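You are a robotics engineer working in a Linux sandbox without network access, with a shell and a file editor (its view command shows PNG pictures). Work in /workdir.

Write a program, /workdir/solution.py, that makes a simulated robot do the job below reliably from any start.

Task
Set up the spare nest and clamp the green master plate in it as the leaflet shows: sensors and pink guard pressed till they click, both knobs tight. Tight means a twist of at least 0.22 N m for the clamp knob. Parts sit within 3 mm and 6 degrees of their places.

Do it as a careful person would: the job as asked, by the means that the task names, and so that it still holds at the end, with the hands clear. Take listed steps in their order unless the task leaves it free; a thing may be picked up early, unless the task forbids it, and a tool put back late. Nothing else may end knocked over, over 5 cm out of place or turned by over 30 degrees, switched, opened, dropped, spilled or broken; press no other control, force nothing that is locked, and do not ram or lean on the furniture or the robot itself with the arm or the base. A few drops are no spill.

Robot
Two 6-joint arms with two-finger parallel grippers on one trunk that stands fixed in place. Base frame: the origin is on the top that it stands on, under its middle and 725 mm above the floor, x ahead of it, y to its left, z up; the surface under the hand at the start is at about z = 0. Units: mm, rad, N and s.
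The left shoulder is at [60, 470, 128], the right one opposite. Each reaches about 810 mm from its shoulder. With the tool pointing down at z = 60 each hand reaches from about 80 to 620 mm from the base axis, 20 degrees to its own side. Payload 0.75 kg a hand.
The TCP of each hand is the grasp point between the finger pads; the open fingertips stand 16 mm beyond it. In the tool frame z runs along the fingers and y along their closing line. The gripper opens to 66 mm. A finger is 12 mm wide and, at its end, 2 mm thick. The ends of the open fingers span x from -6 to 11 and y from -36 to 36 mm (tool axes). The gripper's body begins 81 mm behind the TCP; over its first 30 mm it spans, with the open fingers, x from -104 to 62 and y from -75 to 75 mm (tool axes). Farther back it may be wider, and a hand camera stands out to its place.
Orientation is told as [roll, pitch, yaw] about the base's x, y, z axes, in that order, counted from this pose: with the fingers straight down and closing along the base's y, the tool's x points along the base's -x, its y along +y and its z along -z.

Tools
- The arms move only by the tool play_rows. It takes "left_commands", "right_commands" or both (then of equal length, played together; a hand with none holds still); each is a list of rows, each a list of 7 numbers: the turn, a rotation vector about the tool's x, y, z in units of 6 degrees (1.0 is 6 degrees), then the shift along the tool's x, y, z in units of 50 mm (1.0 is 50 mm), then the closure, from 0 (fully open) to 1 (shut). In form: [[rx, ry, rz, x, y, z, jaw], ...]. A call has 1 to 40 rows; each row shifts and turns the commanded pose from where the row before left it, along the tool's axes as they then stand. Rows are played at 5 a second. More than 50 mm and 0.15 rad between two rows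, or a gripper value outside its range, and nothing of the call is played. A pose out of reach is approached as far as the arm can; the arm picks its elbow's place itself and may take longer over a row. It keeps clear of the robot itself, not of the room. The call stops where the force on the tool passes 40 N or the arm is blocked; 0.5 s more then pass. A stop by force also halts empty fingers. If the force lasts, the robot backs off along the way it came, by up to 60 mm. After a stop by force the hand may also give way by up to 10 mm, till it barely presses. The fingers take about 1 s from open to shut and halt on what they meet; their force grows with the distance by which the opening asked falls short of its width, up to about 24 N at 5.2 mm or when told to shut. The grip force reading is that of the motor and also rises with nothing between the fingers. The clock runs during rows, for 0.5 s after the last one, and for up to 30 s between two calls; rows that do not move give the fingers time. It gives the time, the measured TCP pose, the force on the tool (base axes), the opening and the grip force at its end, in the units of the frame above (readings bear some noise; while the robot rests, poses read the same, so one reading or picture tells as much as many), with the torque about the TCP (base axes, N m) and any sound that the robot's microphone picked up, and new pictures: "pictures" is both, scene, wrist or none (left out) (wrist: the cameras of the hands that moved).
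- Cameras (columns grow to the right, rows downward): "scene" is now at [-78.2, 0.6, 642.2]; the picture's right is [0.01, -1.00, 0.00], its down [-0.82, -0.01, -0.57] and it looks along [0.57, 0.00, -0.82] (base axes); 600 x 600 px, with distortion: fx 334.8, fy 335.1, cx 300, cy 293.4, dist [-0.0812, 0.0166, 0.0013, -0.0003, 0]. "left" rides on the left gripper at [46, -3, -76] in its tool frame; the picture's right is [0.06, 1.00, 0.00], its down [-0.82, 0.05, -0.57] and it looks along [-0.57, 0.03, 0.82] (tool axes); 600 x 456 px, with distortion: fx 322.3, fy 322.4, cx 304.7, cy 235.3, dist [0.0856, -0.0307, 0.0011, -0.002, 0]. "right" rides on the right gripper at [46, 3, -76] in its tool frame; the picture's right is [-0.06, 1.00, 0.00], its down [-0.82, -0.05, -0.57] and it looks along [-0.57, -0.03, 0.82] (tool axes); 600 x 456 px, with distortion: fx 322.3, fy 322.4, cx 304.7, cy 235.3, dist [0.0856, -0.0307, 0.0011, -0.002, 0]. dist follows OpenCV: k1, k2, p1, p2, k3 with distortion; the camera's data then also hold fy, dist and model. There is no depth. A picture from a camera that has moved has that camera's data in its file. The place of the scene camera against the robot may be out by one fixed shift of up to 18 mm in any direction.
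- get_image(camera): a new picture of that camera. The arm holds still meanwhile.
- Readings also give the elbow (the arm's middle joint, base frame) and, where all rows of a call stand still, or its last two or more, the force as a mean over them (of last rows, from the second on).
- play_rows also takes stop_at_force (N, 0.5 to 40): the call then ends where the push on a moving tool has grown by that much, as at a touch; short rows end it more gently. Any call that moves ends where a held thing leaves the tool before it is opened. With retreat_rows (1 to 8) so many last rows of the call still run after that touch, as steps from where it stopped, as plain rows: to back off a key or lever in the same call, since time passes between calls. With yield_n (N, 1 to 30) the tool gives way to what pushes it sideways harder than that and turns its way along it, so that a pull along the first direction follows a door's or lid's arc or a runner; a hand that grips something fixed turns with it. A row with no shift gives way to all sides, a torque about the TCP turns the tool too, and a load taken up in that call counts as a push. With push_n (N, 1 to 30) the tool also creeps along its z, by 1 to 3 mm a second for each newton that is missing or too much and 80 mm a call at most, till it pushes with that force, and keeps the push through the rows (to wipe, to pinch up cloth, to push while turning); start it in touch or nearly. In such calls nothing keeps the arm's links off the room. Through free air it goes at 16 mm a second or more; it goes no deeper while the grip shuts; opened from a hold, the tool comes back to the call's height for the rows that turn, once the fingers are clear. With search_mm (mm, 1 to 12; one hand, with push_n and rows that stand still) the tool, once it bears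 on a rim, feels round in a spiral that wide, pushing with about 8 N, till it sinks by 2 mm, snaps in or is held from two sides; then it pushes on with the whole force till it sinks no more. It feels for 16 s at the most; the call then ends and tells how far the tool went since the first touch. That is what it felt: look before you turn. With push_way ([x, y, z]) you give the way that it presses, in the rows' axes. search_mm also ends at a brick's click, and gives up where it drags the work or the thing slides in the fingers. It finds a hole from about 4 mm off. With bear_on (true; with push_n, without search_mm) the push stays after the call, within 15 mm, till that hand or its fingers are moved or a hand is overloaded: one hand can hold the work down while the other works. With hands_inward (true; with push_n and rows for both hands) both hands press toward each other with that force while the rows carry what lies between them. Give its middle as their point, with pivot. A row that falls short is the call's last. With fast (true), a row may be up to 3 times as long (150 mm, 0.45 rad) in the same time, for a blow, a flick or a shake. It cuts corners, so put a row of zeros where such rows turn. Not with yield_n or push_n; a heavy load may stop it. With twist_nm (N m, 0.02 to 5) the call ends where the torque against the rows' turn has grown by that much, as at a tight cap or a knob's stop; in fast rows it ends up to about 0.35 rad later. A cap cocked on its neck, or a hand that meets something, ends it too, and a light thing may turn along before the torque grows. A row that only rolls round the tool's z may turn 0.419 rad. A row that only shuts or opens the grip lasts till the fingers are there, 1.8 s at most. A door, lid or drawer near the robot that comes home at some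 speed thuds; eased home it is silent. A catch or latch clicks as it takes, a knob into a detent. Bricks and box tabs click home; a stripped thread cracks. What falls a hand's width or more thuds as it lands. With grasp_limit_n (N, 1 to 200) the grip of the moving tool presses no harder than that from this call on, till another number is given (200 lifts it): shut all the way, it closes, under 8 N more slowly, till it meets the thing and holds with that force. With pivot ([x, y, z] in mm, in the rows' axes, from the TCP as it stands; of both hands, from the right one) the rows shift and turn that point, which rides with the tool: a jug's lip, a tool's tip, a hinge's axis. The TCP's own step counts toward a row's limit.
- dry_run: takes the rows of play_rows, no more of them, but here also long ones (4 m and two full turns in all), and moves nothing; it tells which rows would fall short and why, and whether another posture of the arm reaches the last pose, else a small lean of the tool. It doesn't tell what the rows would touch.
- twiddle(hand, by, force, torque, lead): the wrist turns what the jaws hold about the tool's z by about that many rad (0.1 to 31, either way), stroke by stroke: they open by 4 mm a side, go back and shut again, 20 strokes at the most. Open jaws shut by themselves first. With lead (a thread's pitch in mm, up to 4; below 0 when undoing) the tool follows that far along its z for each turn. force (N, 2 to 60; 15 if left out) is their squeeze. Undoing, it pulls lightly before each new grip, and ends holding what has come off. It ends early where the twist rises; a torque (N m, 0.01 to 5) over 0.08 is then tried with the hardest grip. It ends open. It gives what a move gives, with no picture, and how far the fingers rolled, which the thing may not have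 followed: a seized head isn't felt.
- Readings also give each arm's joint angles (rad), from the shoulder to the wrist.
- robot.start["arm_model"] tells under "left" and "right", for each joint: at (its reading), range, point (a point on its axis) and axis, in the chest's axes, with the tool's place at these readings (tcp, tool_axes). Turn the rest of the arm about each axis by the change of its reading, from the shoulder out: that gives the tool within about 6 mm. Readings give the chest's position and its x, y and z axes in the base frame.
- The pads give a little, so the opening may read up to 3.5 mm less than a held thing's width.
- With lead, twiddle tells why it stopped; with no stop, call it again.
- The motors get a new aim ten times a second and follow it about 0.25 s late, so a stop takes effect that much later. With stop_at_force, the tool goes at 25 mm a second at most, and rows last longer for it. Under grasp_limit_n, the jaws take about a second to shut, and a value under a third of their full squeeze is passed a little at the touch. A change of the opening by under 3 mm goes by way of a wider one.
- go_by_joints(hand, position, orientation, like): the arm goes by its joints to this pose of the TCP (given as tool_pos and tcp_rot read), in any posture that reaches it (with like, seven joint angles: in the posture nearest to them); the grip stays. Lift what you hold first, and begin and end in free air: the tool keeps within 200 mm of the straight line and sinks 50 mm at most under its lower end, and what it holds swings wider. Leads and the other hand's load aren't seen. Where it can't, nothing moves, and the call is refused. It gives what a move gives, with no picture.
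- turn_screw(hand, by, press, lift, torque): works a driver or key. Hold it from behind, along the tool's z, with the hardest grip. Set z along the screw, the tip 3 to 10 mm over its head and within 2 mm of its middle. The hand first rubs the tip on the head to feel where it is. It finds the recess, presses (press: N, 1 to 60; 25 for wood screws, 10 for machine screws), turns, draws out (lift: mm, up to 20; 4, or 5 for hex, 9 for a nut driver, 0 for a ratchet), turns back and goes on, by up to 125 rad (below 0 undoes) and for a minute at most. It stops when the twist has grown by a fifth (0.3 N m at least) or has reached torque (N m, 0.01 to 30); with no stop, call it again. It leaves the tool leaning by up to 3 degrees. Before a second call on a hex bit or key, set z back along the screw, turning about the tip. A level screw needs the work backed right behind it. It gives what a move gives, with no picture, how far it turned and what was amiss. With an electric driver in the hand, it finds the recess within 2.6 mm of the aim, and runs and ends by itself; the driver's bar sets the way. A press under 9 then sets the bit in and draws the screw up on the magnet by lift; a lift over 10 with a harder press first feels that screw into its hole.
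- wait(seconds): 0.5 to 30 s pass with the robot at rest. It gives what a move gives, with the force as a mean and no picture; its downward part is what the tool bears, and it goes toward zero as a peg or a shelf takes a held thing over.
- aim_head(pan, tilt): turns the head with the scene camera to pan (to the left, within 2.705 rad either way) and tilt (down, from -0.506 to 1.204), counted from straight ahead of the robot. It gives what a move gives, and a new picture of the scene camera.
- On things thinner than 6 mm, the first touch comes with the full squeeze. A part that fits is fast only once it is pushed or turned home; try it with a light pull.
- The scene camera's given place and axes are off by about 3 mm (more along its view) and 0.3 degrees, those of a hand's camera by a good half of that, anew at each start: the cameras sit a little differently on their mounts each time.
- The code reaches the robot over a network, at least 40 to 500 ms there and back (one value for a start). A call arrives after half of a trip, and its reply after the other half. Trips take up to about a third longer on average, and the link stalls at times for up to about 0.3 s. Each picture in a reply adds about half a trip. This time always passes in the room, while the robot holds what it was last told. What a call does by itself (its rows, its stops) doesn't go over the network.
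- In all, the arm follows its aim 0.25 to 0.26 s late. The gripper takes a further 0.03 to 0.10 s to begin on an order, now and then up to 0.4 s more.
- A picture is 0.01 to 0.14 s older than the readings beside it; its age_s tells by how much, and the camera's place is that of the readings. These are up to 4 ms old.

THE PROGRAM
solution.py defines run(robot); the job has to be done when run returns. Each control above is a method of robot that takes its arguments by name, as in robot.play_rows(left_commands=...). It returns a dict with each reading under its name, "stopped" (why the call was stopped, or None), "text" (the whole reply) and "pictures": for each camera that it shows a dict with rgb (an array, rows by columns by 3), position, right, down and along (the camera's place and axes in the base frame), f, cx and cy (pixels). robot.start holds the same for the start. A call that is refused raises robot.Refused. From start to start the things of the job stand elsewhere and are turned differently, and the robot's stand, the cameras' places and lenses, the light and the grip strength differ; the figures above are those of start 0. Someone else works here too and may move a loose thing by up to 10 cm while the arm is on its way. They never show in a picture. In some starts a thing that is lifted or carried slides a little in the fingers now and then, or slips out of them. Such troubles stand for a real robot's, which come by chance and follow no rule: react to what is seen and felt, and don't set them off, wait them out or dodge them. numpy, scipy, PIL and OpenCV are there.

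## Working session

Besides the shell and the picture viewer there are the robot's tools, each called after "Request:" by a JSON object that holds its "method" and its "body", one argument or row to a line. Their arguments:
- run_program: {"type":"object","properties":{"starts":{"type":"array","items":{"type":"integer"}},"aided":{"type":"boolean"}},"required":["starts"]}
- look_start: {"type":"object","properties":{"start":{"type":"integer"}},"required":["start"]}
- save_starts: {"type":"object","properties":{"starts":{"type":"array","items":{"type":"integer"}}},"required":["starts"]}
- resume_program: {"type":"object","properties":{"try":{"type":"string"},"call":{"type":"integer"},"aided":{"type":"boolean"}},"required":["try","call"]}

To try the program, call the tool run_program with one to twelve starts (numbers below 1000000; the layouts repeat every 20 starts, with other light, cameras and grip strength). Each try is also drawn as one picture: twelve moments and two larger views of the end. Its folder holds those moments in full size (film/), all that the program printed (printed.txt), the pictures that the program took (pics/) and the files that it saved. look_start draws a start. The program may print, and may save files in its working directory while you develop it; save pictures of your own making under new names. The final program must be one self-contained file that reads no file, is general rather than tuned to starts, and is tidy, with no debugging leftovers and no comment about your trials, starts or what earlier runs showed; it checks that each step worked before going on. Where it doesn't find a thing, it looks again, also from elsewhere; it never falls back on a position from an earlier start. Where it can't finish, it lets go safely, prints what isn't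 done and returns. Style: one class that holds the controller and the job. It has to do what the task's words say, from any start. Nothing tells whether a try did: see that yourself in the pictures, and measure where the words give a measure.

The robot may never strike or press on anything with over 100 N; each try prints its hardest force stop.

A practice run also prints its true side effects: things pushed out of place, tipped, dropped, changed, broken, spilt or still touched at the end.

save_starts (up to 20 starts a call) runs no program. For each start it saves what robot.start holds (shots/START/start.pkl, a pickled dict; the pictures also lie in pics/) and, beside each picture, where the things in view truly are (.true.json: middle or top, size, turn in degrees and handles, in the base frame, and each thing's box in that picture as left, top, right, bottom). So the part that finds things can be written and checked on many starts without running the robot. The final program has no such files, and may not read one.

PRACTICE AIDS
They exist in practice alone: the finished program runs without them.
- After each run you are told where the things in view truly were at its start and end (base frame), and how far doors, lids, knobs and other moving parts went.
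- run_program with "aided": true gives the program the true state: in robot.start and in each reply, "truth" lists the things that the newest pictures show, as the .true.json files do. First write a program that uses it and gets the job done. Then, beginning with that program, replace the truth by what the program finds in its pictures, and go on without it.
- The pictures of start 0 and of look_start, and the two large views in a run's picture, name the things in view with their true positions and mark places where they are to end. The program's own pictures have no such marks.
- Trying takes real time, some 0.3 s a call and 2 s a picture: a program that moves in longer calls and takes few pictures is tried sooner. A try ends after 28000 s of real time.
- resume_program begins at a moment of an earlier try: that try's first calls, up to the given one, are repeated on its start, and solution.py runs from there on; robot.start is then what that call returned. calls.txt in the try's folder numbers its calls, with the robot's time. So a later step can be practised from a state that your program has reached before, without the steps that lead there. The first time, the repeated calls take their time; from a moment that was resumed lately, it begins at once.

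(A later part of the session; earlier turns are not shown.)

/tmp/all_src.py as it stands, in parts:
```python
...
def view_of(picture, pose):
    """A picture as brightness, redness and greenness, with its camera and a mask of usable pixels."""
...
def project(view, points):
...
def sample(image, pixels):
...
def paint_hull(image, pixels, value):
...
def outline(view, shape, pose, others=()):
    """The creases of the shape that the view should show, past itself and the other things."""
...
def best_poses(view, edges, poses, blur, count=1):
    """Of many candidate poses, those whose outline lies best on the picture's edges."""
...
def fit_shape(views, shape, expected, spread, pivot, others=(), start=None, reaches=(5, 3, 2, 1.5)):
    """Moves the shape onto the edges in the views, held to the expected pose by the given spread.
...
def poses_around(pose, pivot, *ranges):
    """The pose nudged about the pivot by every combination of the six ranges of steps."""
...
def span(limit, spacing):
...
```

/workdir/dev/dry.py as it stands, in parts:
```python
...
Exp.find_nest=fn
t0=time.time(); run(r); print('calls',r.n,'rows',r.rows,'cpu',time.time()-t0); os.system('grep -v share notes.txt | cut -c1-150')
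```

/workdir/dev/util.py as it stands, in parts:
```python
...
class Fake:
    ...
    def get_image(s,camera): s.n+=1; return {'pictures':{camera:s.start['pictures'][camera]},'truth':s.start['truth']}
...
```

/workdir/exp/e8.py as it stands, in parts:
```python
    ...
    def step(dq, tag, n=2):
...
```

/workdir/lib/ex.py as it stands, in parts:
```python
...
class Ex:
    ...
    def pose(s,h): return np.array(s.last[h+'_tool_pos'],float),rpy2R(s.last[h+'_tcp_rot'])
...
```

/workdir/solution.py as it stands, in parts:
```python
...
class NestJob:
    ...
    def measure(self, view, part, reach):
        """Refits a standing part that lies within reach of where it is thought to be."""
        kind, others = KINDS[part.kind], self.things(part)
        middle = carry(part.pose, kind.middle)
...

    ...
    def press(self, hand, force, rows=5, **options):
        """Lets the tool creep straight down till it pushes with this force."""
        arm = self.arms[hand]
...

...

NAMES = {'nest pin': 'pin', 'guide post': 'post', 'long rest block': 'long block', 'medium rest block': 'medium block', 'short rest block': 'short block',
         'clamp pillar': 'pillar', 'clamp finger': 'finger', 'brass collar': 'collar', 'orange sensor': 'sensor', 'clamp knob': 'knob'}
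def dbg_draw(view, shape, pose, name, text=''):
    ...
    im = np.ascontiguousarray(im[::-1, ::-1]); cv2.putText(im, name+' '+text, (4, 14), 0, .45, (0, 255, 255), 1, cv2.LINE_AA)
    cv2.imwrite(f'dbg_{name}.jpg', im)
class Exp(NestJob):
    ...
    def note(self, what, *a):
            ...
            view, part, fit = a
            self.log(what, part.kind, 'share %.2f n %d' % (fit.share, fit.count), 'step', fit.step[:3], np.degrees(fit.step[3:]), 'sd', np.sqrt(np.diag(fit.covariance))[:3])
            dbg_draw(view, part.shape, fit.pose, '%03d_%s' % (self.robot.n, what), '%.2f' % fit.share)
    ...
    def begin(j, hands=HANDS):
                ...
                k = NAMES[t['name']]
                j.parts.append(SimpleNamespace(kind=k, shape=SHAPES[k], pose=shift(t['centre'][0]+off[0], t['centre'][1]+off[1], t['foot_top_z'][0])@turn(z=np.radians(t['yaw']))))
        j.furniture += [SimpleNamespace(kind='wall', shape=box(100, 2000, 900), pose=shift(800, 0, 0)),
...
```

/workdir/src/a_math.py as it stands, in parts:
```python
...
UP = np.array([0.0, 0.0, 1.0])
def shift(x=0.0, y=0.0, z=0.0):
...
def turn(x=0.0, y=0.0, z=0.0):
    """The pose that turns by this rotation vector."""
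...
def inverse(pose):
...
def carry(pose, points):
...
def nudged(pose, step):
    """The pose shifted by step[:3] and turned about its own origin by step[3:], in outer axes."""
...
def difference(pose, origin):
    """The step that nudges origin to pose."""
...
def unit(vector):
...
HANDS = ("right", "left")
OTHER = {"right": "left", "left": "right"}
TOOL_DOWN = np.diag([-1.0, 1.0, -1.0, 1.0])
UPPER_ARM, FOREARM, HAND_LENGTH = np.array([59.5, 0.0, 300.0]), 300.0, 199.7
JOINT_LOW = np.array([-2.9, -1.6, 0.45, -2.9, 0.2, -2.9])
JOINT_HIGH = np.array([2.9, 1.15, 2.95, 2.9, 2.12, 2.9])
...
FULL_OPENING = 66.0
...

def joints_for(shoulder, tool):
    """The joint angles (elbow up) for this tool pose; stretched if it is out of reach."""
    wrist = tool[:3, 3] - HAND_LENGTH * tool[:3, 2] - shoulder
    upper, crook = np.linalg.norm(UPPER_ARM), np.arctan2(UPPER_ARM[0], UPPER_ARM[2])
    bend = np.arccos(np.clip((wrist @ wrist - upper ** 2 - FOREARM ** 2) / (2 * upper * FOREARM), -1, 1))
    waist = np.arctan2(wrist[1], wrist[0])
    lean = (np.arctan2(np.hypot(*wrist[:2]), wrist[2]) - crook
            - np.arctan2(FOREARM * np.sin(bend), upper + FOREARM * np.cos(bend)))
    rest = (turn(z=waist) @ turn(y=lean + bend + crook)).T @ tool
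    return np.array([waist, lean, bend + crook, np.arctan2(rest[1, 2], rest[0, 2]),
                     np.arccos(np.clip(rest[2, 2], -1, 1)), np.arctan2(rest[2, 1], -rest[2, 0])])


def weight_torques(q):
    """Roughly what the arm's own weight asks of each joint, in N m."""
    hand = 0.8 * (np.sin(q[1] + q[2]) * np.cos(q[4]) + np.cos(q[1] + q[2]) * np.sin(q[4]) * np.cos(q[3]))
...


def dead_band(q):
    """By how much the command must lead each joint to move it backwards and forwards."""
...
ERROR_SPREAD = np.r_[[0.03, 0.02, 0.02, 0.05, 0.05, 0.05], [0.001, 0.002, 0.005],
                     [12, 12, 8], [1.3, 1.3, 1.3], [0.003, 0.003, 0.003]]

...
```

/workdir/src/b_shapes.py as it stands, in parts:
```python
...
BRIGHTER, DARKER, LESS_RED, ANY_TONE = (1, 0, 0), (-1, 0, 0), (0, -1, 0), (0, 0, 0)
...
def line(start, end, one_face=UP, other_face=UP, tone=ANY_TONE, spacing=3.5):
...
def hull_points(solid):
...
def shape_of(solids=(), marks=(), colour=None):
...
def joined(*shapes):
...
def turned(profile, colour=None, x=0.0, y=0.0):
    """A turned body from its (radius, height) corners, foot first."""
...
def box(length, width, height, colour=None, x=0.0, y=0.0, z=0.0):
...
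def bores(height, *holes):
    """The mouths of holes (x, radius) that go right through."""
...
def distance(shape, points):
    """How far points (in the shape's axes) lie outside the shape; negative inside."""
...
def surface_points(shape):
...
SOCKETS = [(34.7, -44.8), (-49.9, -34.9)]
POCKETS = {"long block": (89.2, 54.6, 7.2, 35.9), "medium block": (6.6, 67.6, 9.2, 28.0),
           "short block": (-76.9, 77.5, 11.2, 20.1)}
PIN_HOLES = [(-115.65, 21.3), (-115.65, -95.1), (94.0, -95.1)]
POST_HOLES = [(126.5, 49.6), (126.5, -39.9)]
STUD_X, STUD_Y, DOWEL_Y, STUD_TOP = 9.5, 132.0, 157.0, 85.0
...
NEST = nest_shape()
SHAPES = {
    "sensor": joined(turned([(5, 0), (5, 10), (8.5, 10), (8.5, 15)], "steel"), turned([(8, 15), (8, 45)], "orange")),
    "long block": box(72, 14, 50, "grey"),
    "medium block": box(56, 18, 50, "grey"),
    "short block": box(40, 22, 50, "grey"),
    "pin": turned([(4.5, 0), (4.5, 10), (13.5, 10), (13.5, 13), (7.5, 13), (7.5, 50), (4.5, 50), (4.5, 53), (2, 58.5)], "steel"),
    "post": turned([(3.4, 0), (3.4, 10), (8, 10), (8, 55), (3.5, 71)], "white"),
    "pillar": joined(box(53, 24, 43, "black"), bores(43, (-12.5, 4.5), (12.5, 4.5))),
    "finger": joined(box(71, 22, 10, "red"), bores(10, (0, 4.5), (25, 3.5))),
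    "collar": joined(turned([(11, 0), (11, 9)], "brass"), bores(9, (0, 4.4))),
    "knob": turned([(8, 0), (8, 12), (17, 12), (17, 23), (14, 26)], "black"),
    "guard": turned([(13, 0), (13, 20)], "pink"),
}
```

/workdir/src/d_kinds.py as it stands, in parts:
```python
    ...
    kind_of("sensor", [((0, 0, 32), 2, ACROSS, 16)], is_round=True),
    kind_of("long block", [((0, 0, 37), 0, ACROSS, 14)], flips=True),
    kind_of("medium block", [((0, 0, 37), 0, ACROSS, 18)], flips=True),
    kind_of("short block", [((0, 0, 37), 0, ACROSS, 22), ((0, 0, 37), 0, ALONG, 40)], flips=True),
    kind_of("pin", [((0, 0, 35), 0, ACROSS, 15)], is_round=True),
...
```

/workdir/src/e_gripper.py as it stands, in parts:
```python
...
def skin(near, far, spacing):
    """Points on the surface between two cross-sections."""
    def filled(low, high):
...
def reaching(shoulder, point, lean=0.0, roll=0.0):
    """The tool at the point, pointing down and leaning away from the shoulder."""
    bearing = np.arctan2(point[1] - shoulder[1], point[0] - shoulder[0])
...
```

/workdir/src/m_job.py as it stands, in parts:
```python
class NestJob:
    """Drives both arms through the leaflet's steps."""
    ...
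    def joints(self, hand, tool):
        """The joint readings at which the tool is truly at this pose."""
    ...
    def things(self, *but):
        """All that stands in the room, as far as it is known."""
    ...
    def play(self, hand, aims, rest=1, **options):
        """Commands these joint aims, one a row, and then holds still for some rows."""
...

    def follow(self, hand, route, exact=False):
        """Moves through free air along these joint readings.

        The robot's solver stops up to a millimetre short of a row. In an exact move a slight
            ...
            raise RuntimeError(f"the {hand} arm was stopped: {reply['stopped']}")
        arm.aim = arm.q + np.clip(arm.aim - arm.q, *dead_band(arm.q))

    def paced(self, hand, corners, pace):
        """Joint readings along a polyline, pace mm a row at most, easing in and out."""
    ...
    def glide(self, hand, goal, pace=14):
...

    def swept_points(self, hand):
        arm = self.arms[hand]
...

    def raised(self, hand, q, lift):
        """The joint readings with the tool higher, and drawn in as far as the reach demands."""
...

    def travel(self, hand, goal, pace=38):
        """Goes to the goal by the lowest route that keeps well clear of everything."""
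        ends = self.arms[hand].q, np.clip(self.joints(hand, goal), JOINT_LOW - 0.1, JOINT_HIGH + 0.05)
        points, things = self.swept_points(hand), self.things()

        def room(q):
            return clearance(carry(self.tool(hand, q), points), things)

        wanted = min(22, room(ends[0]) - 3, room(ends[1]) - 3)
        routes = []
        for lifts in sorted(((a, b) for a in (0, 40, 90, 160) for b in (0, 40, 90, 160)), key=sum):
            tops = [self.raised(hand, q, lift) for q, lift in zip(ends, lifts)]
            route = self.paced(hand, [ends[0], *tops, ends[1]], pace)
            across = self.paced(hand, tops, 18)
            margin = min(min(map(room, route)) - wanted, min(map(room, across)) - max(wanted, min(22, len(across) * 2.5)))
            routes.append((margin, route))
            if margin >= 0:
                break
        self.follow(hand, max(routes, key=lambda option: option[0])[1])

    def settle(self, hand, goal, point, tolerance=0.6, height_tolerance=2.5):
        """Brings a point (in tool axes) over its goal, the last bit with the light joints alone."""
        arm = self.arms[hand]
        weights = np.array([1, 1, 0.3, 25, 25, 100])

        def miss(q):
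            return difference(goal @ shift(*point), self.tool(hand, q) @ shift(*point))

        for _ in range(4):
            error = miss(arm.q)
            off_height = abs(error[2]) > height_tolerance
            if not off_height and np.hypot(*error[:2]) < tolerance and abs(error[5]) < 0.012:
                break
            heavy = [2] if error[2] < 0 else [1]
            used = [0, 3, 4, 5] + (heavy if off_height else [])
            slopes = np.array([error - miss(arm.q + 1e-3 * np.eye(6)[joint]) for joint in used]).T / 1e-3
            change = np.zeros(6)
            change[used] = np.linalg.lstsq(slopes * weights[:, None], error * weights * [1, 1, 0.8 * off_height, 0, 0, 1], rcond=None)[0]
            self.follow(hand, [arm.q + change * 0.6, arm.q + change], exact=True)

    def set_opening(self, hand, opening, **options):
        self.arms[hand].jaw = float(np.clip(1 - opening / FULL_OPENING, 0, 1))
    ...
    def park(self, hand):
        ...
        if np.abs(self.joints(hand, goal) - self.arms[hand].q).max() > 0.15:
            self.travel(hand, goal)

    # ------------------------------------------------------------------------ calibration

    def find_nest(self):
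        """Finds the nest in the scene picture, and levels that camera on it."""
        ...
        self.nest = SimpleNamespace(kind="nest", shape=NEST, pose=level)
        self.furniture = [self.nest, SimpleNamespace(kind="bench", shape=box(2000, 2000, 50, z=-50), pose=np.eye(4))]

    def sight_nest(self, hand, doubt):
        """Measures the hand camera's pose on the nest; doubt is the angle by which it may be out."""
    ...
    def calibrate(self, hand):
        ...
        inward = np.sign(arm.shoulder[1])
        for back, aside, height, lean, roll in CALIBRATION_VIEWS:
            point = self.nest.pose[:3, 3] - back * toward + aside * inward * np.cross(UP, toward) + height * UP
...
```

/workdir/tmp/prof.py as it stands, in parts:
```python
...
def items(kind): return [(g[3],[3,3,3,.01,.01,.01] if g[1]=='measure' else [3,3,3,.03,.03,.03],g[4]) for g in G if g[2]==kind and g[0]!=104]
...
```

```bash
cd /workdir && cp -r src /tmp/src_v1 && python - <<'E'
import re
s=open('src/a_math.py').read()
a=s.index('def joints_for'); b=s.index('def weight_torques')
s=s[:a]+'''def joints_for(shoulder, tool):
    """The joint angles (elbow up) for one or many tool poses; stretched where out of reach."""
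    x, y, z = np.moveaxis(tool[..., :3, 3] - HAND_LENGTH * tool[..., :3, 2] - shoulder, -1, 0)
    upper, crook = np.linalg.norm(UPPER_ARM), np.arctan2(UPPER_ARM[0], UPPER_ARM[2])
    bend = np.arccos(np.clip((x * x + y * y + z * z - upper ** 2 - FOREARM ** 2) / (2 * upper * FOREARM), -1, 1))
    waist = np.arctan2(y, x)
    pitch = np.arctan2(np.hypot(x, y), z) + bend - np.arctan2(FOREARM * np.sin(bend), upper + FOREARM * np.cos(bend))
    across = np.stack([-np.sin(waist), np.cos(waist), 0 * waist], -1)
    along = np.stack([np.cos(waist) * np.sin(pitch), np.sin(waist) * np.sin(pitch), np.cos(pitch)], -1)
    rest = np.stack([np.cross(across, along), across, along], -2) @ tool[..., :3, :3]
    return np.stack([waist, pitch - bend - crook, bend + crook, np.arctan2(rest[..., 1, 2], rest[..., 0, 2]),
                     np.arccos(np.clip(rest[..., 2, 2], -1, 1)), np.arctan2(rest[..., 2, 1], -rest[..., 2, 0])], -1)


'''+s[b:]
s=s.replace("[12, 12, 8], [1.3, 1.3, 1.3], [0.003","[12, 12, 8], [0.1, 0.1, 0.1], [0.003")
open('src/a_math.py','w').write(s)
s=open('src/b_shapes.py').read()
a=s.index('SHAPES = {')
s=s[:a]+'''SHAPES = {
    "sensor": joined(turned([(4.5, 0), (5, 1), (5, 10), (9, 10), (9, 15.4)], "steel"), turned([(9, 15.4), (9, 44.4), (8.5, 45)], "orange")),
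    "long block": box(72, 14, 50, "grey"),
    "medium block": box(56, 18, 50, "grey"),
    "short block": box(40, 22, 50, "grey"),
    "pin": turned([(4.5, 0), (4.5, 10), (13.5, 10), (13.5, 13), (7.5, 13), (7.5, 50), (4.4, 50), (4.4, 54), (1.9, 58.5)], "steel"),
    "post": turned([(2.8, 0), (3.7, 1.75), (3.7, 10), (6.5, 10), (8, 11.6), (8, 56.6), (2.95, 71)], "white"),
    "pillar": joined(box(53, 24, 43, "black"), bores(43, (-12.5, 4.5), (12.5, 4.5))),
    "finger": joined(box(71, 22, 10, "red"), bores(10, (0, 4.5), (25, 3.5))),
    "collar": joined(turned([(11, 0), (11, 9)], "brass"), bores(9, (0, 4.4))),
    "knob": turned([(8, 0), (8, 14), (17, 14), (17, 25), (14, 28)], "black"),
    "guard": turned([(13, 0), (13, 20)], "pink"),
}


'''
open('src/b_shapes.py','w').write(s)
E
git -C /workdir status >/dev/null 2>&1; rm src/d_kinds.py src/e_gripper.py
cat > src/d_gripper.py <<'E'
# ---------------------------------------------------------------------------- the gripper

# Cross-sections (z, x from, x to, y from, y to) in tool axes; a finger's y counts from its pad.
FINGER_SECTIONS = [(17, -2.5, 8, 0, 2), (-8, -7, 13, 0, 12), (-32, -11, 18, 0, 22)]
KNUCKLE_SECTIONS = [(-42, -26, 26, 3, 30), (-66, -26, 26, 3, 60)]
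BODY_SECTIONS = [[(-42, -26, 26, -55, 55), (-66, -26, 26, -75, 75)], [(-66, -25, 25, -75, 75), (-95, -25, 25, -75, 75)],
                 [(-68, 25, 62, -15, 15), (-100, 25, 62, -15, 15)], [(-88, -104, -25, -28, 28), (-135, -104, -25, -28, 28)],
                 [(-95, -40, 40, -35, 35), (-240, -40, 40, -35, 35)]]
FINGER_RIM = np.array([(-9.28, 0.2, -25), (-2.16, 0.2, 17.03), (7.98, 0.2, 17.03), (7.98, 1.44, 17.03), (14.5, 14.92, -15)])


def skin(near, far, spacing):
    """Points on the surface between two cross-sections."""
    def filled(low, high):
        return np.linspace(low, high, int(np.max(np.abs(np.subtract(high, low))) / spacing) + 2)

    points = []
    for layer, (z, x0, x1, y0, y1) in enumerate(filled(near, far)):
        grid = np.stack(np.meshgrid(filled(x0, x1), filled(y0, y1), [z]), -1)[:, :, 0]
        points += [grid.reshape(-1, 3)] if layer == 0 else [grid[0], grid[-1], grid[1:-1, 0], grid[1:-1, -1]]
    return np.concatenate(points)


FINGER_POINTS = np.concatenate([skin(near, far, spacing) for near, far, spacing in zip(FINGER_SECTIONS, FINGER_SECTIONS[1:], (9, 13))])
BODY_POINTS = np.concatenate([skin(near, far, spacing) for (near, far), spacing in zip(BODY_SECTIONS, (25, 30, 20, 25, 50))])


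def both_fingers(points, opening):
    outward = points + [0, opening / 2, 0]
    return outward, outward * [1, -1, 1]


def finger_points(opening):
    return np.concatenate(both_fingers(FINGER_POINTS, opening))


def fingertips_shape(opening):
    """The edges of the fingers that the hand's own camera sees against the room."""
    one, other = both_fingers(FINGER_RIM, opening)
    ends = [(0, 1), (1, 2), (3, 4)]
    sides = [(one[b], one[a]) for a, b in ends] + [(other[a], other[b]) for a, b in ends]
    return shape_of(marks=[line(*side, -UP, -UP, BRIGHTER, spacing=1.5) for side in sides])


def mask_fingers(view, tool, opening):
    blocked = np.zeros(view.free.shape, np.uint8)
    for points in (np.r_[FINGER_POINTS, [(-12, 0, -55), (20, 30, -45)]], skin(*KNUCKLE_SECTIONS, 12)):
        for side in both_fingers(points, opening):
            paint_hull(blocked, project(view, carry(tool, side)), 1)
    view.free[cv2.dilate(blocked, np.ones((5, 5), np.uint8)) > 0] = 0


def reaching(shoulder, point, lean=0.0, roll=0.0):
    """The tool at the point, pointing down and leaning away from the shoulder."""
    bearing = np.arctan2(point[1] - shoulder[1], point[0] - shoulder[0])
    return shift(*point) @ turn(z=bearing) @ turn(y=-lean) @ TOOL_DOWN @ turn(z=roll)


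# ---------------------------------------------------------------------------- the room as a relief

RELIEF_CORNER, RELIEF_CELL, RELIEF_CELLS = np.array([-250.0, -850.0]), 2.0, np.array([600, 850])


def relief_of(things):
    """Maps of the things' heights, widened by 2, 10 and 22 mm."""
    heights = np.zeros(RELIEF_CELLS[::-1], np.float32)
    hulls = [carry(thing.pose, hull_points(solid)) for thing in things for solid in thing.shape.solids]
    for hull in sorted(hulls, key=lambda points: points[:, 2].max()):
        paint_hull(heights, (hull[:, :2] - RELIEF_CORNER) / RELIEF_CELL, hull[:, 2].max())
    close, near, wide = (cv2.dilate(heights, cv2.getStructuringElement(cv2.MORPH_ELLIPSE, (size, size))) for size in (3, 11, 23))
    return SimpleNamespace(close=close, near=near, wide=wide)


def headroom(heights, poses, points):
    """For each pose, how far the points that ride with it stay above the map."""
    least = [np.zeros(0)]
    for first in range(0, len(poses), 500):
        placed = poses[first:first + 500, :3].astype(np.float32) @ np.c_[points, np.ones(len(points))].T.astype(np.float32)
        columns, rows = ((placed[:, axis] - float(RELIEF_CORNER[axis])) / RELIEF_CELL for axis in (0, 1))
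        least.append((placed[:, 2] - cv2.remap(heights, columns, rows, cv2.INTER_NEAREST)).min(1))
    return np.concatenate(least)


E
cat > src/e_kinds.py <<'E'
# ---------------------------------------------------------------------------- kinds of parts

ACROSS, BACKWARDS, ALONG, ENDWISE = np.eye(4), turn(z=np.pi), turn(z=np.pi / 2), turn(x=np.pi / 2)
UPRIGHT, FLAT, ON_END, UPSIDE_DOWN = np.eye(4), turn(x=np.pi / 2), turn(y=np.pi / 2), turn(y=np.pi)


def grasps_of(shape, grips, pad):
    """The tool's poses in the part's axes, pitched all round each closing axis."""
    grasps = []
    for height, closing, width, depths in grips:
        for rank, depth in enumerate(depths):
            for pitch in np.radians(np.arange(-180, 180, 5)):
                tool = shift(z=height) @ closing @ turn(y=pitch) @ TOOL_DOWN @ shift(x=-pad, z=-depth)
                if distance(shape, carry(tool, finger_points(width + 2))).min() > 0:
                    grasps.append(SimpleNamespace(tool=tool, width=width, cost=0.4 * rank + width / 100))
    return grasps


def kind_of(name, grips, rests, mouth, flips=False, spins=24, pad=2.5, seat_lean=1.1):
    """A kind of part.

    A grip is (height on the part's axis, closing axis, width, depths toward the fingertips), a rest
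    is (attitude, cost of setting it down so), and the mouth is how far above its seat it first meets it.
    """
    shape = SHAPES[name]
    middle = shift(z=shape.bounds[1][2] / 2)
    overturns = (np.eye(4), middle @ turn(x=np.pi) @ inverse(middle)) if flips else (np.eye(4),)
    symmetries = np.array([turn(z=2 * np.pi * spin / spins) @ overturn for overturn in overturns for spin in range(spins)])
    centred = [(attitude @ inverse(middle), cost) for attitude, cost in rests]
    rests = [(shift(z=-carry(pose, shape.hull)[:, 2].min()) @ pose, cost) for pose, cost in centred]
    return SimpleNamespace(name=name, shape=shape, grasps=grasps_of(shape, grips, pad), rests=rests, mouth=mouth, seat_lean=seat_lean,
                           is_round=spins > 2, middle=middle[:3, 3], symmetries=symmetries)


def block_kind(name, mouth, depth):
    length, width, height = np.subtract(*SHAPES[name].bounds[::-1])
    grips = [(height / 2, closing, size, (depth, 14)) for closing, size in ((ACROSS, width), (ALONG, length), (ENDWISE, height)) if size < 58]
    return kind_of(name, grips, [(UPRIGHT, 0), (FLAT, 0), (ON_END, 0.5)], mouth, flips=True, spins=2)


KINDS = {kind.name: kind for kind in (
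    kind_of("sensor", [(32, ACROSS, 18, (2, 11))], [(UPRIGHT, 2), (ON_END, 1), (UPSIDE_DOWN, 0)], 10),
    block_kind("long block", 10, 9),
    block_kind("medium block", 10, 9),
    block_kind("short block", 10, 9),
    kind_of("pin", [(33, ACROSS, 15, (2, 11))], [(UPRIGHT, 3), (turn(y=np.radians(99)), 1)], 10),
    kind_of("post", [(36, ACROSS, 16, (2, 11.5))], [(ON_END, 1)], 10),
    block_kind("pillar", 70, 6),
    kind_of("finger", [(5, ACROSS, 22, (12.5,)), (5, BACKWARDS, 22, (12.5,)), (5, ENDWISE, 10, (12.5,)), (5, ENDWISE @ turn(z=np.pi), 10, (12.5,))],
            [(UPRIGHT, 0), (FLAT, 1), (ON_END, 1)], 27, flips=True, spins=1),
    kind_of("collar", [(4.5, ACROSS, 22, (13,))], [(UPRIGHT, 0), (ON_END, 3)], 17, flips=True),
    kind_of("knob", [(20, ACROSS, 34, (8, 12))], [(UPRIGHT, 0), (ON_END, 1), (UPSIDE_DOWN, 0)], 8, pad=0, seat_lean=0.02),
    kind_of("guard", [(10, ACROSS, 26, (9, 12))], [(UPRIGHT, 0), (ON_END, 1), (UPSIDE_DOWN, 0)], 10, seat_lean=0.5))}


E
cat > src/l_const.py <<'E'
# ---------------------------------------------------------------------------- the job

# Views of the nest: how far short of its middle and aside of it, height, lean and roll.
CALIBRATION_VIEWS = [(150, 0, 220, 0.05, 0.0), (70, 0, 165, 0.3, 0.0), (130, 70, 150, 0.0, 0.9),
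                     (130, -70, 150, 0.0, -0.9), (40, 0, 160, 0.25, 2.3), (160, 0, 135, -0.15, 0.0)]
APPROACH = 50.0
FINGER_PLAY = 12.0
REGRASP_COST = 2.5


E
python - <<'E'
s=open('/workdir/src/m_job.py').read()
a=s.index('    def swept_points'); b=s.index('    def raised')
s=s[:a]+s[b:]
a=s.index('    def travel'); b=s.index('    def set_opening')
s=s[:a]+'''    def travel(self, hand, goal, pace=38):
        """Goes to the goal by the lowest route that keeps well clear of everything."""
        arm = self.arms[hand]
        ends = arm.q, np.clip(self.joints(hand, goal), JOINT_LOW - 0.1, JOINT_HIGH + 0.05)
        points = np.r_[finger_points(arm.opening), BODY_POINTS]
        if arm.held:
            points = np.r_[points, carry(arm.grip, surface_points(arm.held.shape))]
        relief = relief_of(self.things())
        options = []
        for lifts in sorted(((a, b) for a in (0, 25, 50, 90, 160) for b in (0, 25, 50, 90, 160)), key=sum):
            tops = [self.raised(hand, q, lift) for q, lift in zip(ends, lifts)]
            tools = np.array([self.tool(hand, q) for q in np.linspace(*tops, int(np.abs(tops[1] - tops[0]).max() / 0.035) + 2)])
            risk = sum(weight * np.clip(margin - headroom(heights, tools, points), 0, 25).sum()
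                       for heights, margin, weight in ((relief.wide, 15, 1), (relief.near, 8, 5)))
            options.append((risk + 0.05 * sum(lifts), tops))
            if risk == 0:
                break
        self.follow(hand, self.paced(hand, [ends[0], *min(options, key=lambda option: option[0])[1], ends[1]], pace))

    def miss(self, hand, goal, point, q=None):
        """The step that a point (in tool axes) still lacks to its place at the tool's goal."""
        return difference(goal @ shift(*point), self.tool(hand, q) @ shift(*point))

    def closing_in(self, hand, goal, point, used):
        """The joint readings that bring the point to its goal by the used joints alone."""
        q = self.arms[hand].q.copy()
        weights = np.array([1, 1, 1 in used, 15, 15, 100])
        for _ in range(2):
            error = self.miss(hand, goal, point, q)
            slopes = np.array([error - self.miss(hand, goal, point, q + 1e-3 * np.eye(6)[joint]) for joint in used]).T / 1e-3
            q[used] += np.linalg.lstsq(slopes * weights[:, None], error * weights, rcond=None)[0]
        return q

    def settle(self, hand, goal, point, tolerance=0.5, height_tolerance=2.5):
        """Brings a point over its goal. The elbow, which sticks and slips the most, is kept still."""
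        for _ in range(4):
            error = self.miss(hand, goal, point)
            off_height = abs(error[2]) > height_tolerance
            if not off_height and np.hypot(*error[:2]) < tolerance and abs(error[5]) < 0.012:
                break
            target = self.closing_in(hand, goal, point, [0, 3, 4, 5] + [1] * int(off_height))
            self.follow(hand, np.linspace(self.arms[hand].q, target, 3 + int(abs(error[2]) / 4))[1:], exact=True)

    def sink(self, hand, goal, point):
        """Lowers the point slowly to its goal; if something stops it, the soft arm bears on that."""
        rows = 2 + int(abs(self.miss(hand, goal, point)[2]) / 2.5)
        route = np.linspace(self.arms[hand].q, self.closing_in(hand, goal, point, [0, 1, 3, 4, 5]), rows)[1:]
        return self.follow(hand, route, exact=True, in_touch=True)

'''+s[b:]
s=s.replace('''    def follow(self, hand, route, exact=False):
        """Moves through free air along these joint readings.
''','''    def follow(self, hand, route, exact=False, in_touch=False):
        """Moves along these joint readings.
''').replace('''        arm.aim = arm.q + np.clip(arm.aim - arm.q, *dead_band(arm.q))
''','''        if not in_touch:
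            arm.aim = arm.q + np.clip(arm.aim - arm.q, *dead_band(arm.q))
        return reply
''')
s=s.replace('''        self.furniture = [self.nest, SimpleNamespace(kind="bench", shape=box(2000, 2000, 50, z=-50), pose=np.eye(4))]
''','''        self.furniture = [self.nest]
''')
s=s.replace('''    def sight_nest(''','''    def centre_camera(self, hand):
        """Finds the hand camera's seat from where it sees the open fingers."""
        arm = self.arms[hand]
        pictures = self.robot.start["pictures"][hand], self.robot.get_image(camera=hand)["pictures"][hand]
        views = [view_of(picture, arm.mount) for picture in pictures]
        fit = fit_shape(views, fingertips_shape(arm.opening), np.eye(4), [2, 2, 2] + [1e-4] * 3, np.zeros(3), reaches=(12, 9, 6, 4, 3, 2))
        self.note('fingers', hand, fit)
        if fit.share > 0.4:
            arm.mount = inverse(fit.pose) @ arm.mount

    def sight_nest(''')
s=s.replace('''        for back, aside, height, lean, roll in CALIBRATION_VIEWS:''','''        for index, (back, aside, height, lean, roll) in enumerate(CALIBRATION_VIEWS):''').replace('''                self.travel(hand, goal)
                self.sight_nest''','''                self.travel(hand, goal)
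                if index == 0:
                    self.centre_camera(hand)
                self.sight_nest''')
open('/workdir/src/m_job.py','w').write(s)
E
cat > src/n_handle.py <<'E'

    # ------------------------------------------------------------------------ planning

    def strain(self, hand, tools):
        """How awkward each tool pose is for the arm; infinite where it cannot work."""
        shoulder = self.arms[hand].shoulder + self.arms[hand].errors[9:12]
        q, above = joints_for(shoulder, tools), joints_for(shoulder - APPROACH * UP, tools)
        reached = ((np.minimum(q, above) > JOINT_LOW) & (np.maximum(q, above) < JOINT_HIGH)).all(-1)
        lean = np.arccos(np.clip(-tools[:, 2, 2], -1, 1))
        cost = (2.5 * lean ** 2 + 8 * tools[:, 2, 1] ** 2 + 4 * np.maximum(1.0 - q[:, 2], 0) ** 2
                + 0.03 * q[:, 5] ** 2 + 0.3 * q[:, 3] ** 2)
        return np.where(reached, cost, np.inf)

    @staticmethod
    def crowding(relief, tools, widths):
        """A cost for things near the gripper at each pose; infinite where it would hit one."""
        room = headroom(relief.near, tools, BODY_POINTS)
        cost = np.where(room > 5, np.clip(1 - room / 25, 0, 1), np.inf)
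        for width in set(widths):
            chosen = np.flatnonzero((widths == width) & (room > 5))
            open_fingers = finger_points(min(width + FINGER_PLAY, FULL_OPENING))
            touching = headroom(relief.close, tools[chosen], np.r_[open_fingers, finger_points(width + 4)]) < -0.6
            cost[chosen] += (np.where(touching, np.inf, 0) + 0.6 * (headroom(relief.near, tools[chosen], open_fingers) < -0.6)
                             + 0.4 * (headroom(relief.wide, tools[chosen], BODY_POINTS) < 12))
        return cost

    def grasp_costs(self, kind, poses, relief):
        """The cost of each grasp at each pose, by (pose, symmetry, grasp, hand)."""
        tools = (poses[:, None] @ kind.symmetries)[:, :, None] @ np.array([grasp.tool for grasp in kind.grasps])
        chosen = np.nonzero((tools[..., 2, 2] < -np.cos(1.1)) & (np.abs(tools[..., 2, 1]) < 0.3))
        costs = np.full((*tools.shape[:3], len(HANDS)), np.inf)
        strains = np.stack([self.strain(hand, tools[chosen]) for hand in HANDS], -1)
        reached = np.isfinite(strains).any(1)
        chosen = tuple(index[reached] for index in chosen)
        widths, own_costs = np.array([(grasp.width, grasp.cost) for grasp in kind.grasps])[chosen[2]].T
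        costs[chosen] = strains[reached] + (self.crowding(relief, tools[chosen], widths) + own_costs / 2)[:, None]
        return costs

    def free_spots(self, relief):
        """Roomy spots on the bench: between the arms, and in front of each."""
        room = RELIEF_CELL * cv2.distanceTransform((relief.close <= 0).astype(np.uint8), cv2.DIST_L2, 3)
        spots = []
        for low, high in (((110, -90), (240, 90)), ((200, -480), (440, -140)), ((110, -330), (260, -90)), ((110, 90), (260, 300))):
            grid = np.stack(np.meshgrid(*(np.arange(a, b + 1, 10.0) for a, b in zip(low, high))), -1).reshape(-1, 2)
            free = sample(room, (grid - RELIEF_CORNER) / RELIEF_CELL)
            best = np.argmax(np.minimum(free, 110) - 0.1 * np.linalg.norm(grid - grid.mean(0), axis=1))
            spots.append((grid[best], free[best]))
        return spots

    def plan(self, part, seat, spare_seats=()):
        """The first leg of the easiest way to get the part to its seat, by way of rests if need be."""
        kind, relief = KINDS[part.kind], relief_of(self.things(part))
        places = [(part.pose, np.inf, False), (seat, 0.0, True)] + [(pose, REGRASP_COST, True) for pose in spare_seats]
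        for spot, free in self.free_spots(relief):
            for rest, cost in kind.rests:
                radius = np.linalg.norm(carry(rest, kind.shape.hull)[:, :2], axis=1).max()
                yaws = [0] if kind.is_round and abs(rest[2, 2]) > 0.9 else np.arange(12) * 2 * np.pi / 12 / min(len(kind.symmetries) // 2, 2 - kind.is_round)
                if free > radius + 12:
                    places += [(shift(*spot) @ turn(z=yaw) @ rest, REGRASP_COST + cost, False) for yaw in yaws]
        poses, fees, is_seat = (np.array(column) for column in zip(*places))
        costs = self.grasp_costs(kind, poses, relief)
        taking = costs.min(1).reshape(len(poses), -1)
        setting = taking * np.where(is_seat, 2.0, 1.0)[:, None]
        setting[1, np.repeat([grasp.tool[2, 2] ** 2 < np.cos(kind.seat_lean) ** 2 for grasp in kind.grasps], len(HANDS))] = np.inf
        to_go = np.where(np.arange(len(poses)) == 1, 0.0, np.inf)
        for _ in range(4):
            onward = setting + (fees + to_go)[:, None]
            to_go = (taking + onward.min(0)).min(1)
            to_go[1] = 0
        choice = np.argmin(taking[0] + onward.min(0))
        place, (grasp, hand) = np.argmin(onward[:, choice]), divmod(choice, len(HANDS))
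        start, goal = (poses[index] @ kind.symmetries[np.argmin(costs[index, :, grasp, hand])] for index in (0, place))
        return SimpleNamespace(cost=to_go[0], part=part, hand=HANDS[hand], grasp=kind.grasps[grasp], start=start, goal=goal,
                               is_seat=is_seat[place], is_last=place == 1)

    # ------------------------------------------------------------------------ handling

    def measure(self, view, part, reach):
        """Refits a standing part that lies within reach of where it is thought to be."""
        kind, others = KINDS[part.kind], self.things(part)
        middle = carry(part.pose, kind.middle)
        others = [thing for thing in others if np.linalg.norm(thing.pose[:3, 3] - middle) < 300]
        edges = outline(view, part.shape, part.pose, others)
        if len(edges) < 15:
            return None
        turns = 0 if kind.is_round else span(0.02 * reach, 0.05)
        shifts = span(reach, max(reach / 12, 0.7))
        starts = best_poses(view, edges, poses_around(part.pose, middle, shifts, shifts, 0, 0, 0, turns), 1.5, 3)
        spread = [20, 20, 1.0, 0.004, 0.004, 0.001 if kind.is_round else 0.3]
        fit = max((fit_shape([view], part.shape, part.pose, spread, middle, others, start) for start in starts), key=lambda trial: trial.count)
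        self.note('measure', view, part, fit)
        return fit

    def measure_held(self, hand, view):
        """Refits the held part, which can slide and pitch between the pads."""
        arm = self.arms[hand]
        in_tool = SimpleNamespace(**{**vars(view), "pose": inverse(self.tool(hand)) @ view.pose})
        pivot, shape = np.array([2.5, 0, 10]), arm.held.shape
        fit = fit_shape([in_tool], shape, arm.grip, [0.8, 0.2, 0.8, 0.004, 0.02, 0.004], pivot, reaches=(5, 3, 2, 1.5))
        self.note('held', in_tool, arm.held, fit)
        return fit

    def take(self, plan):
        part, hand, arm = plan.part, plan.hand, self.arms[plan.hand]
        part.pose = plan.start
        arm.jaw = 0.0
        self.travel(hand, shift(z=APPROACH) @ part.pose @ plan.grasp.tool)
        part.pose = self.measure(self.look(hand), part, 15).pose
        arm.jaw = 1 - min((plan.grasp.width + FINGER_PLAY) / FULL_OPENING, 1)
        goal, tips = part.pose @ plan.grasp.tool, [2.5, 0, 12]
        self.glide(hand, shift(z=8) @ goal)
        self.settle(hand, shift(z=8) @ goal, tips, 1.5, 8)
        self.sink(hand, goal, tips)
        self.note('pre', hand, self.miss(hand, goal, tips))
        self.set_opening(hand, 0, rest=2)
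        at_tips = inverse(shift(*tips)) @ inverse(self.tool(hand)) @ goal @ shift(*tips)
        slid = difference(at_tips, np.eye(4)) * [1, 0, 1, 0, 1, 0]
        arm.held, arm.grip = part, nudged(shift(*tips), slid) @ inverse(shift(*tips)) @ inverse(plan.grasp.tool)
        self.glide(hand, shift(z=APPROACH) @ self.tool(hand), pace=20)
        arm.grip = self.measure_held(hand, self.look(hand)).pose

    def sight_seat(self, hand, goal):
        """Measures the held part and the nest in one picture; gives the goal as seen from here."""
        arm = self.arms[hand]
        view = self.look(hand)
        arm.grip = self.measure_held(hand, view).pose
        held = SimpleNamespace(shape=arm.held.shape, pose=self.tool(hand) @ arm.grip)
        fit = fit_shape([view], NEST, self.nest.pose, [1.5] * 3 + [0.004] * 3, goal[:3, 3], [held, *self.parts_on_nest()], reaches=(6, 4, 3, 2, 1.5))
        self.note('nest', view, self.nest, fit)
        return fit.pose @ inverse(self.nest.pose) @ goal

    def foot(self, hand):
        """The middle of the held part's lower end, in tool axes."""
        arm = self.arms[hand]
        ends = carry(arm.grip, [[0, 0, 0], 2 * KINDS[arm.held.kind].middle])
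        return ends[np.argmin(carry(self.tool(hand), ends)[:, 2])]

    def parts_on_nest(self):
        return [part for part in self.things() if part.kind in KINDS and np.linalg.norm(part.pose[:2, 3] - self.nest.pose[:2, 3]) < 220]

    def press(self, hand, force, rows=5, **options):
        """Lets the tool creep straight down till it pushes with this force."""
        arm = self.arms[hand]
        reply = self.play(hand, [], rest=rows, push_n=force, push_way=(-self.tool(hand)[2, :3]).tolist(), **options)
        arm.aim = arm.q + np.mean(dead_band(arm.q), 0)
        return reply

    def release(self, hand):
        arm = self.arms[hand]
        arm.held.pose = self.tool(hand) @ arm.grip
        self.set_opening(hand, arm.opening + FINGER_PLAY, rest=2)
        arm.held = None
        self.glide(hand, shift(z=APPROACH) @ self.tool(hand), pace=20)

    def set_down(self, hand, goal):
        arm = self.arms[hand]
        tool = goal @ inverse(arm.grip)
        point = carry(arm.grip, KINDS[arm.held.kind].middle)
        self.travel(hand, shift(z=35) @ tool)
        self.glide(hand, shift(z=9) @ tool)
        self.sink(hand, shift(z=-3) @ tool, point)
        part = arm.held
        self.release(hand)
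        part.pose = goal
E
cat > dev/aid.py <<'E'
import os
NAMES = {'nest pin': 'pin', 'guide post': 'post', 'long rest block': 'long block', 'medium rest block': 'medium block', 'short rest block': 'short block',
         'clamp pillar': 'pillar', 'clamp finger': 'finger', 'brass collar': 'collar', 'orange sensor': 'sensor', 'clamp knob': 'knob'}
def dbg_draw(view, shape, pose, name, text=''):
    P = project(view, carry(pose, outline(view, shape, pose)[:, 0]))
    im = np.ascontiguousarray(view.rgb[..., ::-1]).astype('u1')
    if len(P) == 0: P = np.array([[300., 228.]])
    c = (P.min(0)+P.max(0))/2; r = max(np.ptp(P, axis=0).max()/2+22, 40); k = 170/r; o = c-r
    im = cv2.warpAffine(im, np.array([[k, 0, -o[0]*k], [0, k, -o[1]*k]]), (340, 340), flags=cv2.INTER_LINEAR)
    for u in P: cv2.circle(im, tuple(np.round((u-o)*k*8).astype(int)), 5, (0, 255, 0), -1, cv2.LINE_AA, 3)
    im = np.ascontiguousarray(im[::-1, ::-1]); cv2.putText(im, name+' '+text, (4, 14), 0, .45, (0, 255, 255), 1, cv2.LINE_AA)
    cv2.imwrite(f'dbg_{name}.jpg', im)
class Exp(NestJob):
    def log(self, *a):
        print(self.robot.n, *a, file=open('notes.txt', 'a'))
    def look(self, hand):
        v = NestJob.look(self, hand); a = self.arms[hand]
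        import pickle
        pickle.dump((self.robot.n, hand, v.pose, self.tool(hand), a.opening, self.nest.pose, [(p.kind, p.pose) for p in self.parts], a.held and (a.held.kind, a.grip)), open('looks.pkl', 'ab'))
        return v
    def note(self, what, *a):
        if what in ('measure', 'held', 'nest'):
            view, part, fit = a
            self.log(what, part.kind, 'share %.2f n %d' % (fit.share, fit.count), 'step', fit.step[:3], np.degrees(fit.step[3:]), 'sd', np.sqrt(np.diag(fit.covariance))[:3])
            dbg_draw(view, part.shape, fit.pose, '%03d_%s' % (self.robot.n, what), '%.2f' % fit.share)
        elif what == 'pre': self.log(what, a[1][:3], np.degrees(a[1][3:]))
        elif what == 'fingers': self.log(what, a[0], a[1].share, a[1].step[:3])
    def begin(j, hands=HANDS):
        j.furniture = [SimpleNamespace(kind='bench', shape=box(2000, 2000, 100), pose=np.eye(4))]
        for h in HANDS: j.park(h)
        j.find_nest()
        for h in hands: j.calibrate(h)
        off = j.nest.pose[:3, 3]-[400, 50, 0]
        T = {(t['name'], tuple(t['centre'])): t for t in j.robot.start['truth']}
        for t in T.values():
            if t['name'] in NAMES:
                k = NAMES[t['name']]
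                j.parts.append(SimpleNamespace(kind=k, shape=SHAPES[k], pose=shift(t['centre'][0]+off[0], t['centre'][1]+off[1], t['foot_top_z'][0])@turn(z=np.radians(t['yaw']))))
        for k, p in (('sensor', (392, -332)), ('knob', (141, 57)), ('knob', (131, -6)), ('guard', (139, -350))):
            if not any(np.hypot(*(q.pose[:2, 3]-off[:2]-p)) < 20 for q in j.parts): j.parts.append(SimpleNamespace(kind=k, shape=SHAPES[k], pose=shift(*(off+[*p, 0]))))
        j.furniture += [SimpleNamespace(kind='wall', shape=box(100, 2000, 900), pose=shift(800, 0, 0)),
                        SimpleNamespace(kind='leaflet', shape=joined(*[box(200-12*i, 430, 18*i+18, x=100+6*i) for i in range(15)]), pose=shift(567, 45, 0)),
                        SimpleNamespace(kind='pole', shape=turned([(60, 0), (60, 40), (40, 40), (40, 600)]), pose=shift(*off)),
                        SimpleNamespace(kind='plate', shape=joined(box(245, 225, 55), box(100, 40, 55, x=-160, y=92)), pose=shift(413, 370, 0)),
                        SimpleNamespace(kind='rack', shape=box(125, 238, 15), pose=shift(510, -285, 0))]
        j.furniture += [SimpleNamespace(kind='base', shape=turned([(135, 0), (135, 30), (80, 30), (80, 150)]), pose=shift(60, y, 0)) for y in (-470, 470)]
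    def say(j, tag, hand, goal, reply=None):
        a = j.arms[hand]; d = -j.miss(hand, goal@inverse(a.grip), j.foot(hand))
        txt = '' if reply is None else ' | '.join(l for l in reply['text'].split('\n') if not l.startswith(('left', 'right', 'chest', 'head', 'time')))
        j.log(tag, d[:3], np.degrees(d[3:]), 'q3 %.2f lead2 %.0f' % (a.q[2], 1e3*(a.aim-a.q)[1]), txt); return d
    def fetch(j, kind, seat, spare=(), skip=()):
        while True:
            plan = min((j.plan(p, seat, spare) for p in j.parts if p.kind == kind and not any(p is s for s in skip)), key=lambda p: p.cost)
            j.log('plan', kind, plan.hand, '%.2f' % plan.cost, 'lean %.0f' % np.degrees(np.arccos(abs(plan.grasp.tool[2, 2]))), 'w', plan.grasp.width, plan.start[:3, 3], plan.goal[:3, 3], plan.is_last)
            j.park(OTHER[plan.hand]); j.take(plan)
            if plan.is_seat: return plan
            j.set_down(plan.hand, plan.goal)
    def trials(j, plan, offsets, depth=10):
        h = plan.hand; a = j.arms[h]; mouth = KINDS[plan.part.kind].mouth
        j.travel(h, shift(z=mouth+36)@plan.goal@inverse(a.grip))
        for n, off in enumerate(offsets):
            goal = j.sight_seat(h, plan.goal); at = lambda z: shift(*off, z)@goal@inverse(a.grip)
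            j.glide(h, at(mouth+12)); j.settle(h, at(mouth+5), j.foot(h)); j.say(f'above {off}', h, goal)
            if n % 2: j.say('  seen', h, j.sight_seat(h, plan.goal))
            r = j.sink(h, at(mouth-depth), j.foot(h)); d = j.say('  sunk', h, goal, r)
            if d[2] > mouth-depth+5 or n == 0: j.say('  seen', h, j.sight_seat(h, plan.goal))
            if n < len(offsets)-1: j.glide(h, at(mouth+32))
        if d[2] > mouth-depth+5: j.say('search', h, goal, j.press(h, 8, 2, search_mm=5))
        return goal
    def orbit(j, hand, point, views):
        for back, height, lean, roll, aside in views:
            sh = j.arms[hand].shoulder; toward = unit((point-sh)*[1, 1, 0])
            j.arms[hand].jaw = 0.
            j.travel(hand, reaching(sh, point-back*toward+height*UP+aside*np.cross(UP, toward), lean, roll)); j.look(hand)
E
cat > exp/e10.py <<'E'
OFFS = [(0, 0), (0, 0), (1, 0), (-1, 0), (0, 1), (0, -1), (0, 0)]
def run(robot):
    which = int(os.environ.get('WHICH') or os.getcwd().split('start')[-1])//20
    j = Exp(robot); j.begin(('right',) if which in (0, 3, 4) else HANDS); N = j.nest.pose
    def tried(kind, seat, offs=OFFS, depth=10, skip=(), rest=False):
        try:
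            plan = j.fetch(kind, seat, skip=skip); goal = j.trials(plan, offs, depth); h = plan.hand
            if rest:
                j.glide(h, shift(z=6)@goal@inverse(j.arms[h].grip), pace=8); j.say('down', h, goal)
                j.sink(h, shift(z=-3)@goal@inverse(j.arms[h].grip), j.foot(h)); j.say('home', h, goal)
            if kind == 'sensor': j.say('click', h, goal, j.press(h, 12, 8))
            j.release(h); plan.part.pose = plan.goal; j.measure(j.look(h), plan.part, 3); return plan.part
        except RuntimeError as e:
            j.log('FAILED', e)
            for h, a in j.arms.items():
                if a.held: j.parts = [p for p in j.parts if p is not a.held]; a.held = None; j.set_opening(h, 66)
    if which == 0:
        tried('sensor', N@shift(*SOCKETS[1], 5), OFFS[:1])
        tried('pin', N@shift(*PIN_HOLES[1], 5))
        j.orbit('right', carry(N, [-85, -65, 15]), [(60, 70, .6, 0, 0), (40, 90, .2, 0, 0), (20, 90, .1, 1.2, 0), (20, 90, .1, -1.2, 0), (70, 50, .8, 0, 0)])
    if which == 4:
        tried('post', N@shift(*POST_HOLES[1], 5), OFFS+[(2, 0), (0, 2), (0, 0)])
        j.orbit('right', carry(N, [126, -40, 15]), [(90, 100, .6, 0, 0), (70, 110, .4, 0, 40)])
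    if which == 1:
        j.orbit('left', np.array([413, 370, 45.]), [(60, 200, -.3, 0, 0), (10, 160, -.5, 0, 0), (60, 110, -.3, 0, 60), (60, 110, -.3, 0, -60), (130, 110, -.4, 0, 60), (0, 60, 0, 0, 0), (40, 40, .7, 0, 0), (-40, 110, -.2, 0, 0)])
        j.park('left')
        j.orbit('right', np.array([135, 0, 0.]), [(20, 70, 0, 0, 0), (45, 50, .7, 0, 0), (60, 45, .85, 0, 0)])
        j.orbit('right', np.array([139, -350, 0.]), [(0, 70, 0, 0, 0), (0, 45, 0, 1.5, 0)])
    if which == 2:
        for k in ('medium block', 'long block'): tried(k, N@shift(*POCKETS[k][:2], 5)@turn(z=np.pi/2))
    if which == 3:
        S = N@shift(STUD_X, -STUD_Y, 0)@turn(z=-np.pi/2)
        tried('pillar', S@shift(12.5, 0, 15), OFFS[:5], 9, rest=True)
        tried('finger', S@shift(0, 0, 58), OFFS[:5], 9, rest=True)
        tried('collar', S@shift(0, 0, 68), OFFS[:5], 9, rest=True)
    for h in HANDS: j.park(h)
    robot.get_image(camera='scene')
E
for w in 0 20 40 60 80; do WHICH=$w python dev/dry.py exp/e10.py 2>&1 | grep -v -e above -e seen -e sunk -e fingers; done
```

```text
11 plan sensor right 0.35 lean 5 w 18 [ 404.23 -337.09    0.  ] [362.25  10.12   5.  ] True
15 pre [0.   0.05 0.24] [ 0.25 -0.61  0.01]
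25 click [-0.05  0.   -0.23] [-1.    0.64 -0.  ] q3 0.88 lead2 -30 
28 plan pin right 0.23 lean 0 w 15 [ 247.23 -108.09    0.  ] [296.36 -49.92   5.  ] True
32 pre [-0.02 -0.04  0.3 ] [ 0.51 -0.27 -0.  ]
calls 89 rows 494 cpu 6.2011635303497314
calls 50 rows 494 cpu 5.35582709312439
19 plan medium block right 3.08 lean 0 w 18.0 [ 298.23 -478.09   50.  ] [210. -40.  50.] False
23 pre [-0.01  0.    0.1 ] [-0.03 -0.98  0.  ]
31 plan medium block left 0.37 lean 5 w 18.0 [210. -40.  50.] [418.99 112.49  55.  ] True
36 pre [0.01 0.01 0.05] [-0.42 -0.12  0.  ]
81 plan long block right 3.22 lean 0 w 14.0 [ 334.23 -228.09   50.  ] [210. -40.  50.] False
86 pre [-0.   -0.02  0.03] [ 0.43 -0.48 -0.  ]
94 plan long block left 0.55 lean 10 w 14.0 [210. -40.   0.] [501.56  99.3    5.  ] True
99 pre [0.04 0.03 0.02] [-0.43 -0.14  0.  ]
calls 146 rows 863 cpu 10.628380298614502
11 plan pillar right 3.09 lean 25 w 24.0 [ 195.23 -134.09    0.  ] [421.39 -99.61  15.  ] True
15 pre [0.06 0.01 0.27] [ 0.63 -0.33  0.  ]
47 down [-0.02 -0.01  5.85] [-0.01  0.01 -0.  ] q3 1.55 lead2 -3 
48 home [ 0.09 -0.11 -3.16] [-0.35  0.39 -0.01] q3 1.55 lead2 -4 
51 plan finger right 0.37 lean 0 w 22 [ 104.23 -134.09   10.  ] [421.42 -87.11  68.  ] True
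55 pre [0.   0.01 0.09] [ 0.6  -0.08 -0.  ]
87 down [0.03 0.01 6.27] [ 0.02 -0.02 -0.  ] q3 1.05 lead2 -51 
88 home [ 0.04  0.01 -3.14] [-0.49  0.45  0.  ] q3 1.05 lead2 -4 
91 plan collar right 0.33 lean 0 w 22 [ 517.23 -505.09    9.  ] [421.42 -87.11  77.  ] True
95 pre [-0.03 -0.    0.12] [-0.03 -0.44  0.  ]
127 down [0.02 0.01 6.28] [ 0.02 -0.02  0.  ] q3 1.02 lead2 -51 
128 home [ 0.04  0.02 -3.13] [-0.52  0.49  0.  ] q3 1.02 lead2 -4 
calls 133 rows 663 cpu 9.566773653030396
11 plan post right 2.85 lean 30 w 16 [ 545.23 -374.09    5.  ] [538.64   4.72   5.  ] True
15 pre [-0.02  0.01  0.25] [ 0.08 -0.5   0.  ]
calls 83 rows 436 cpu 4.99931001663208
```

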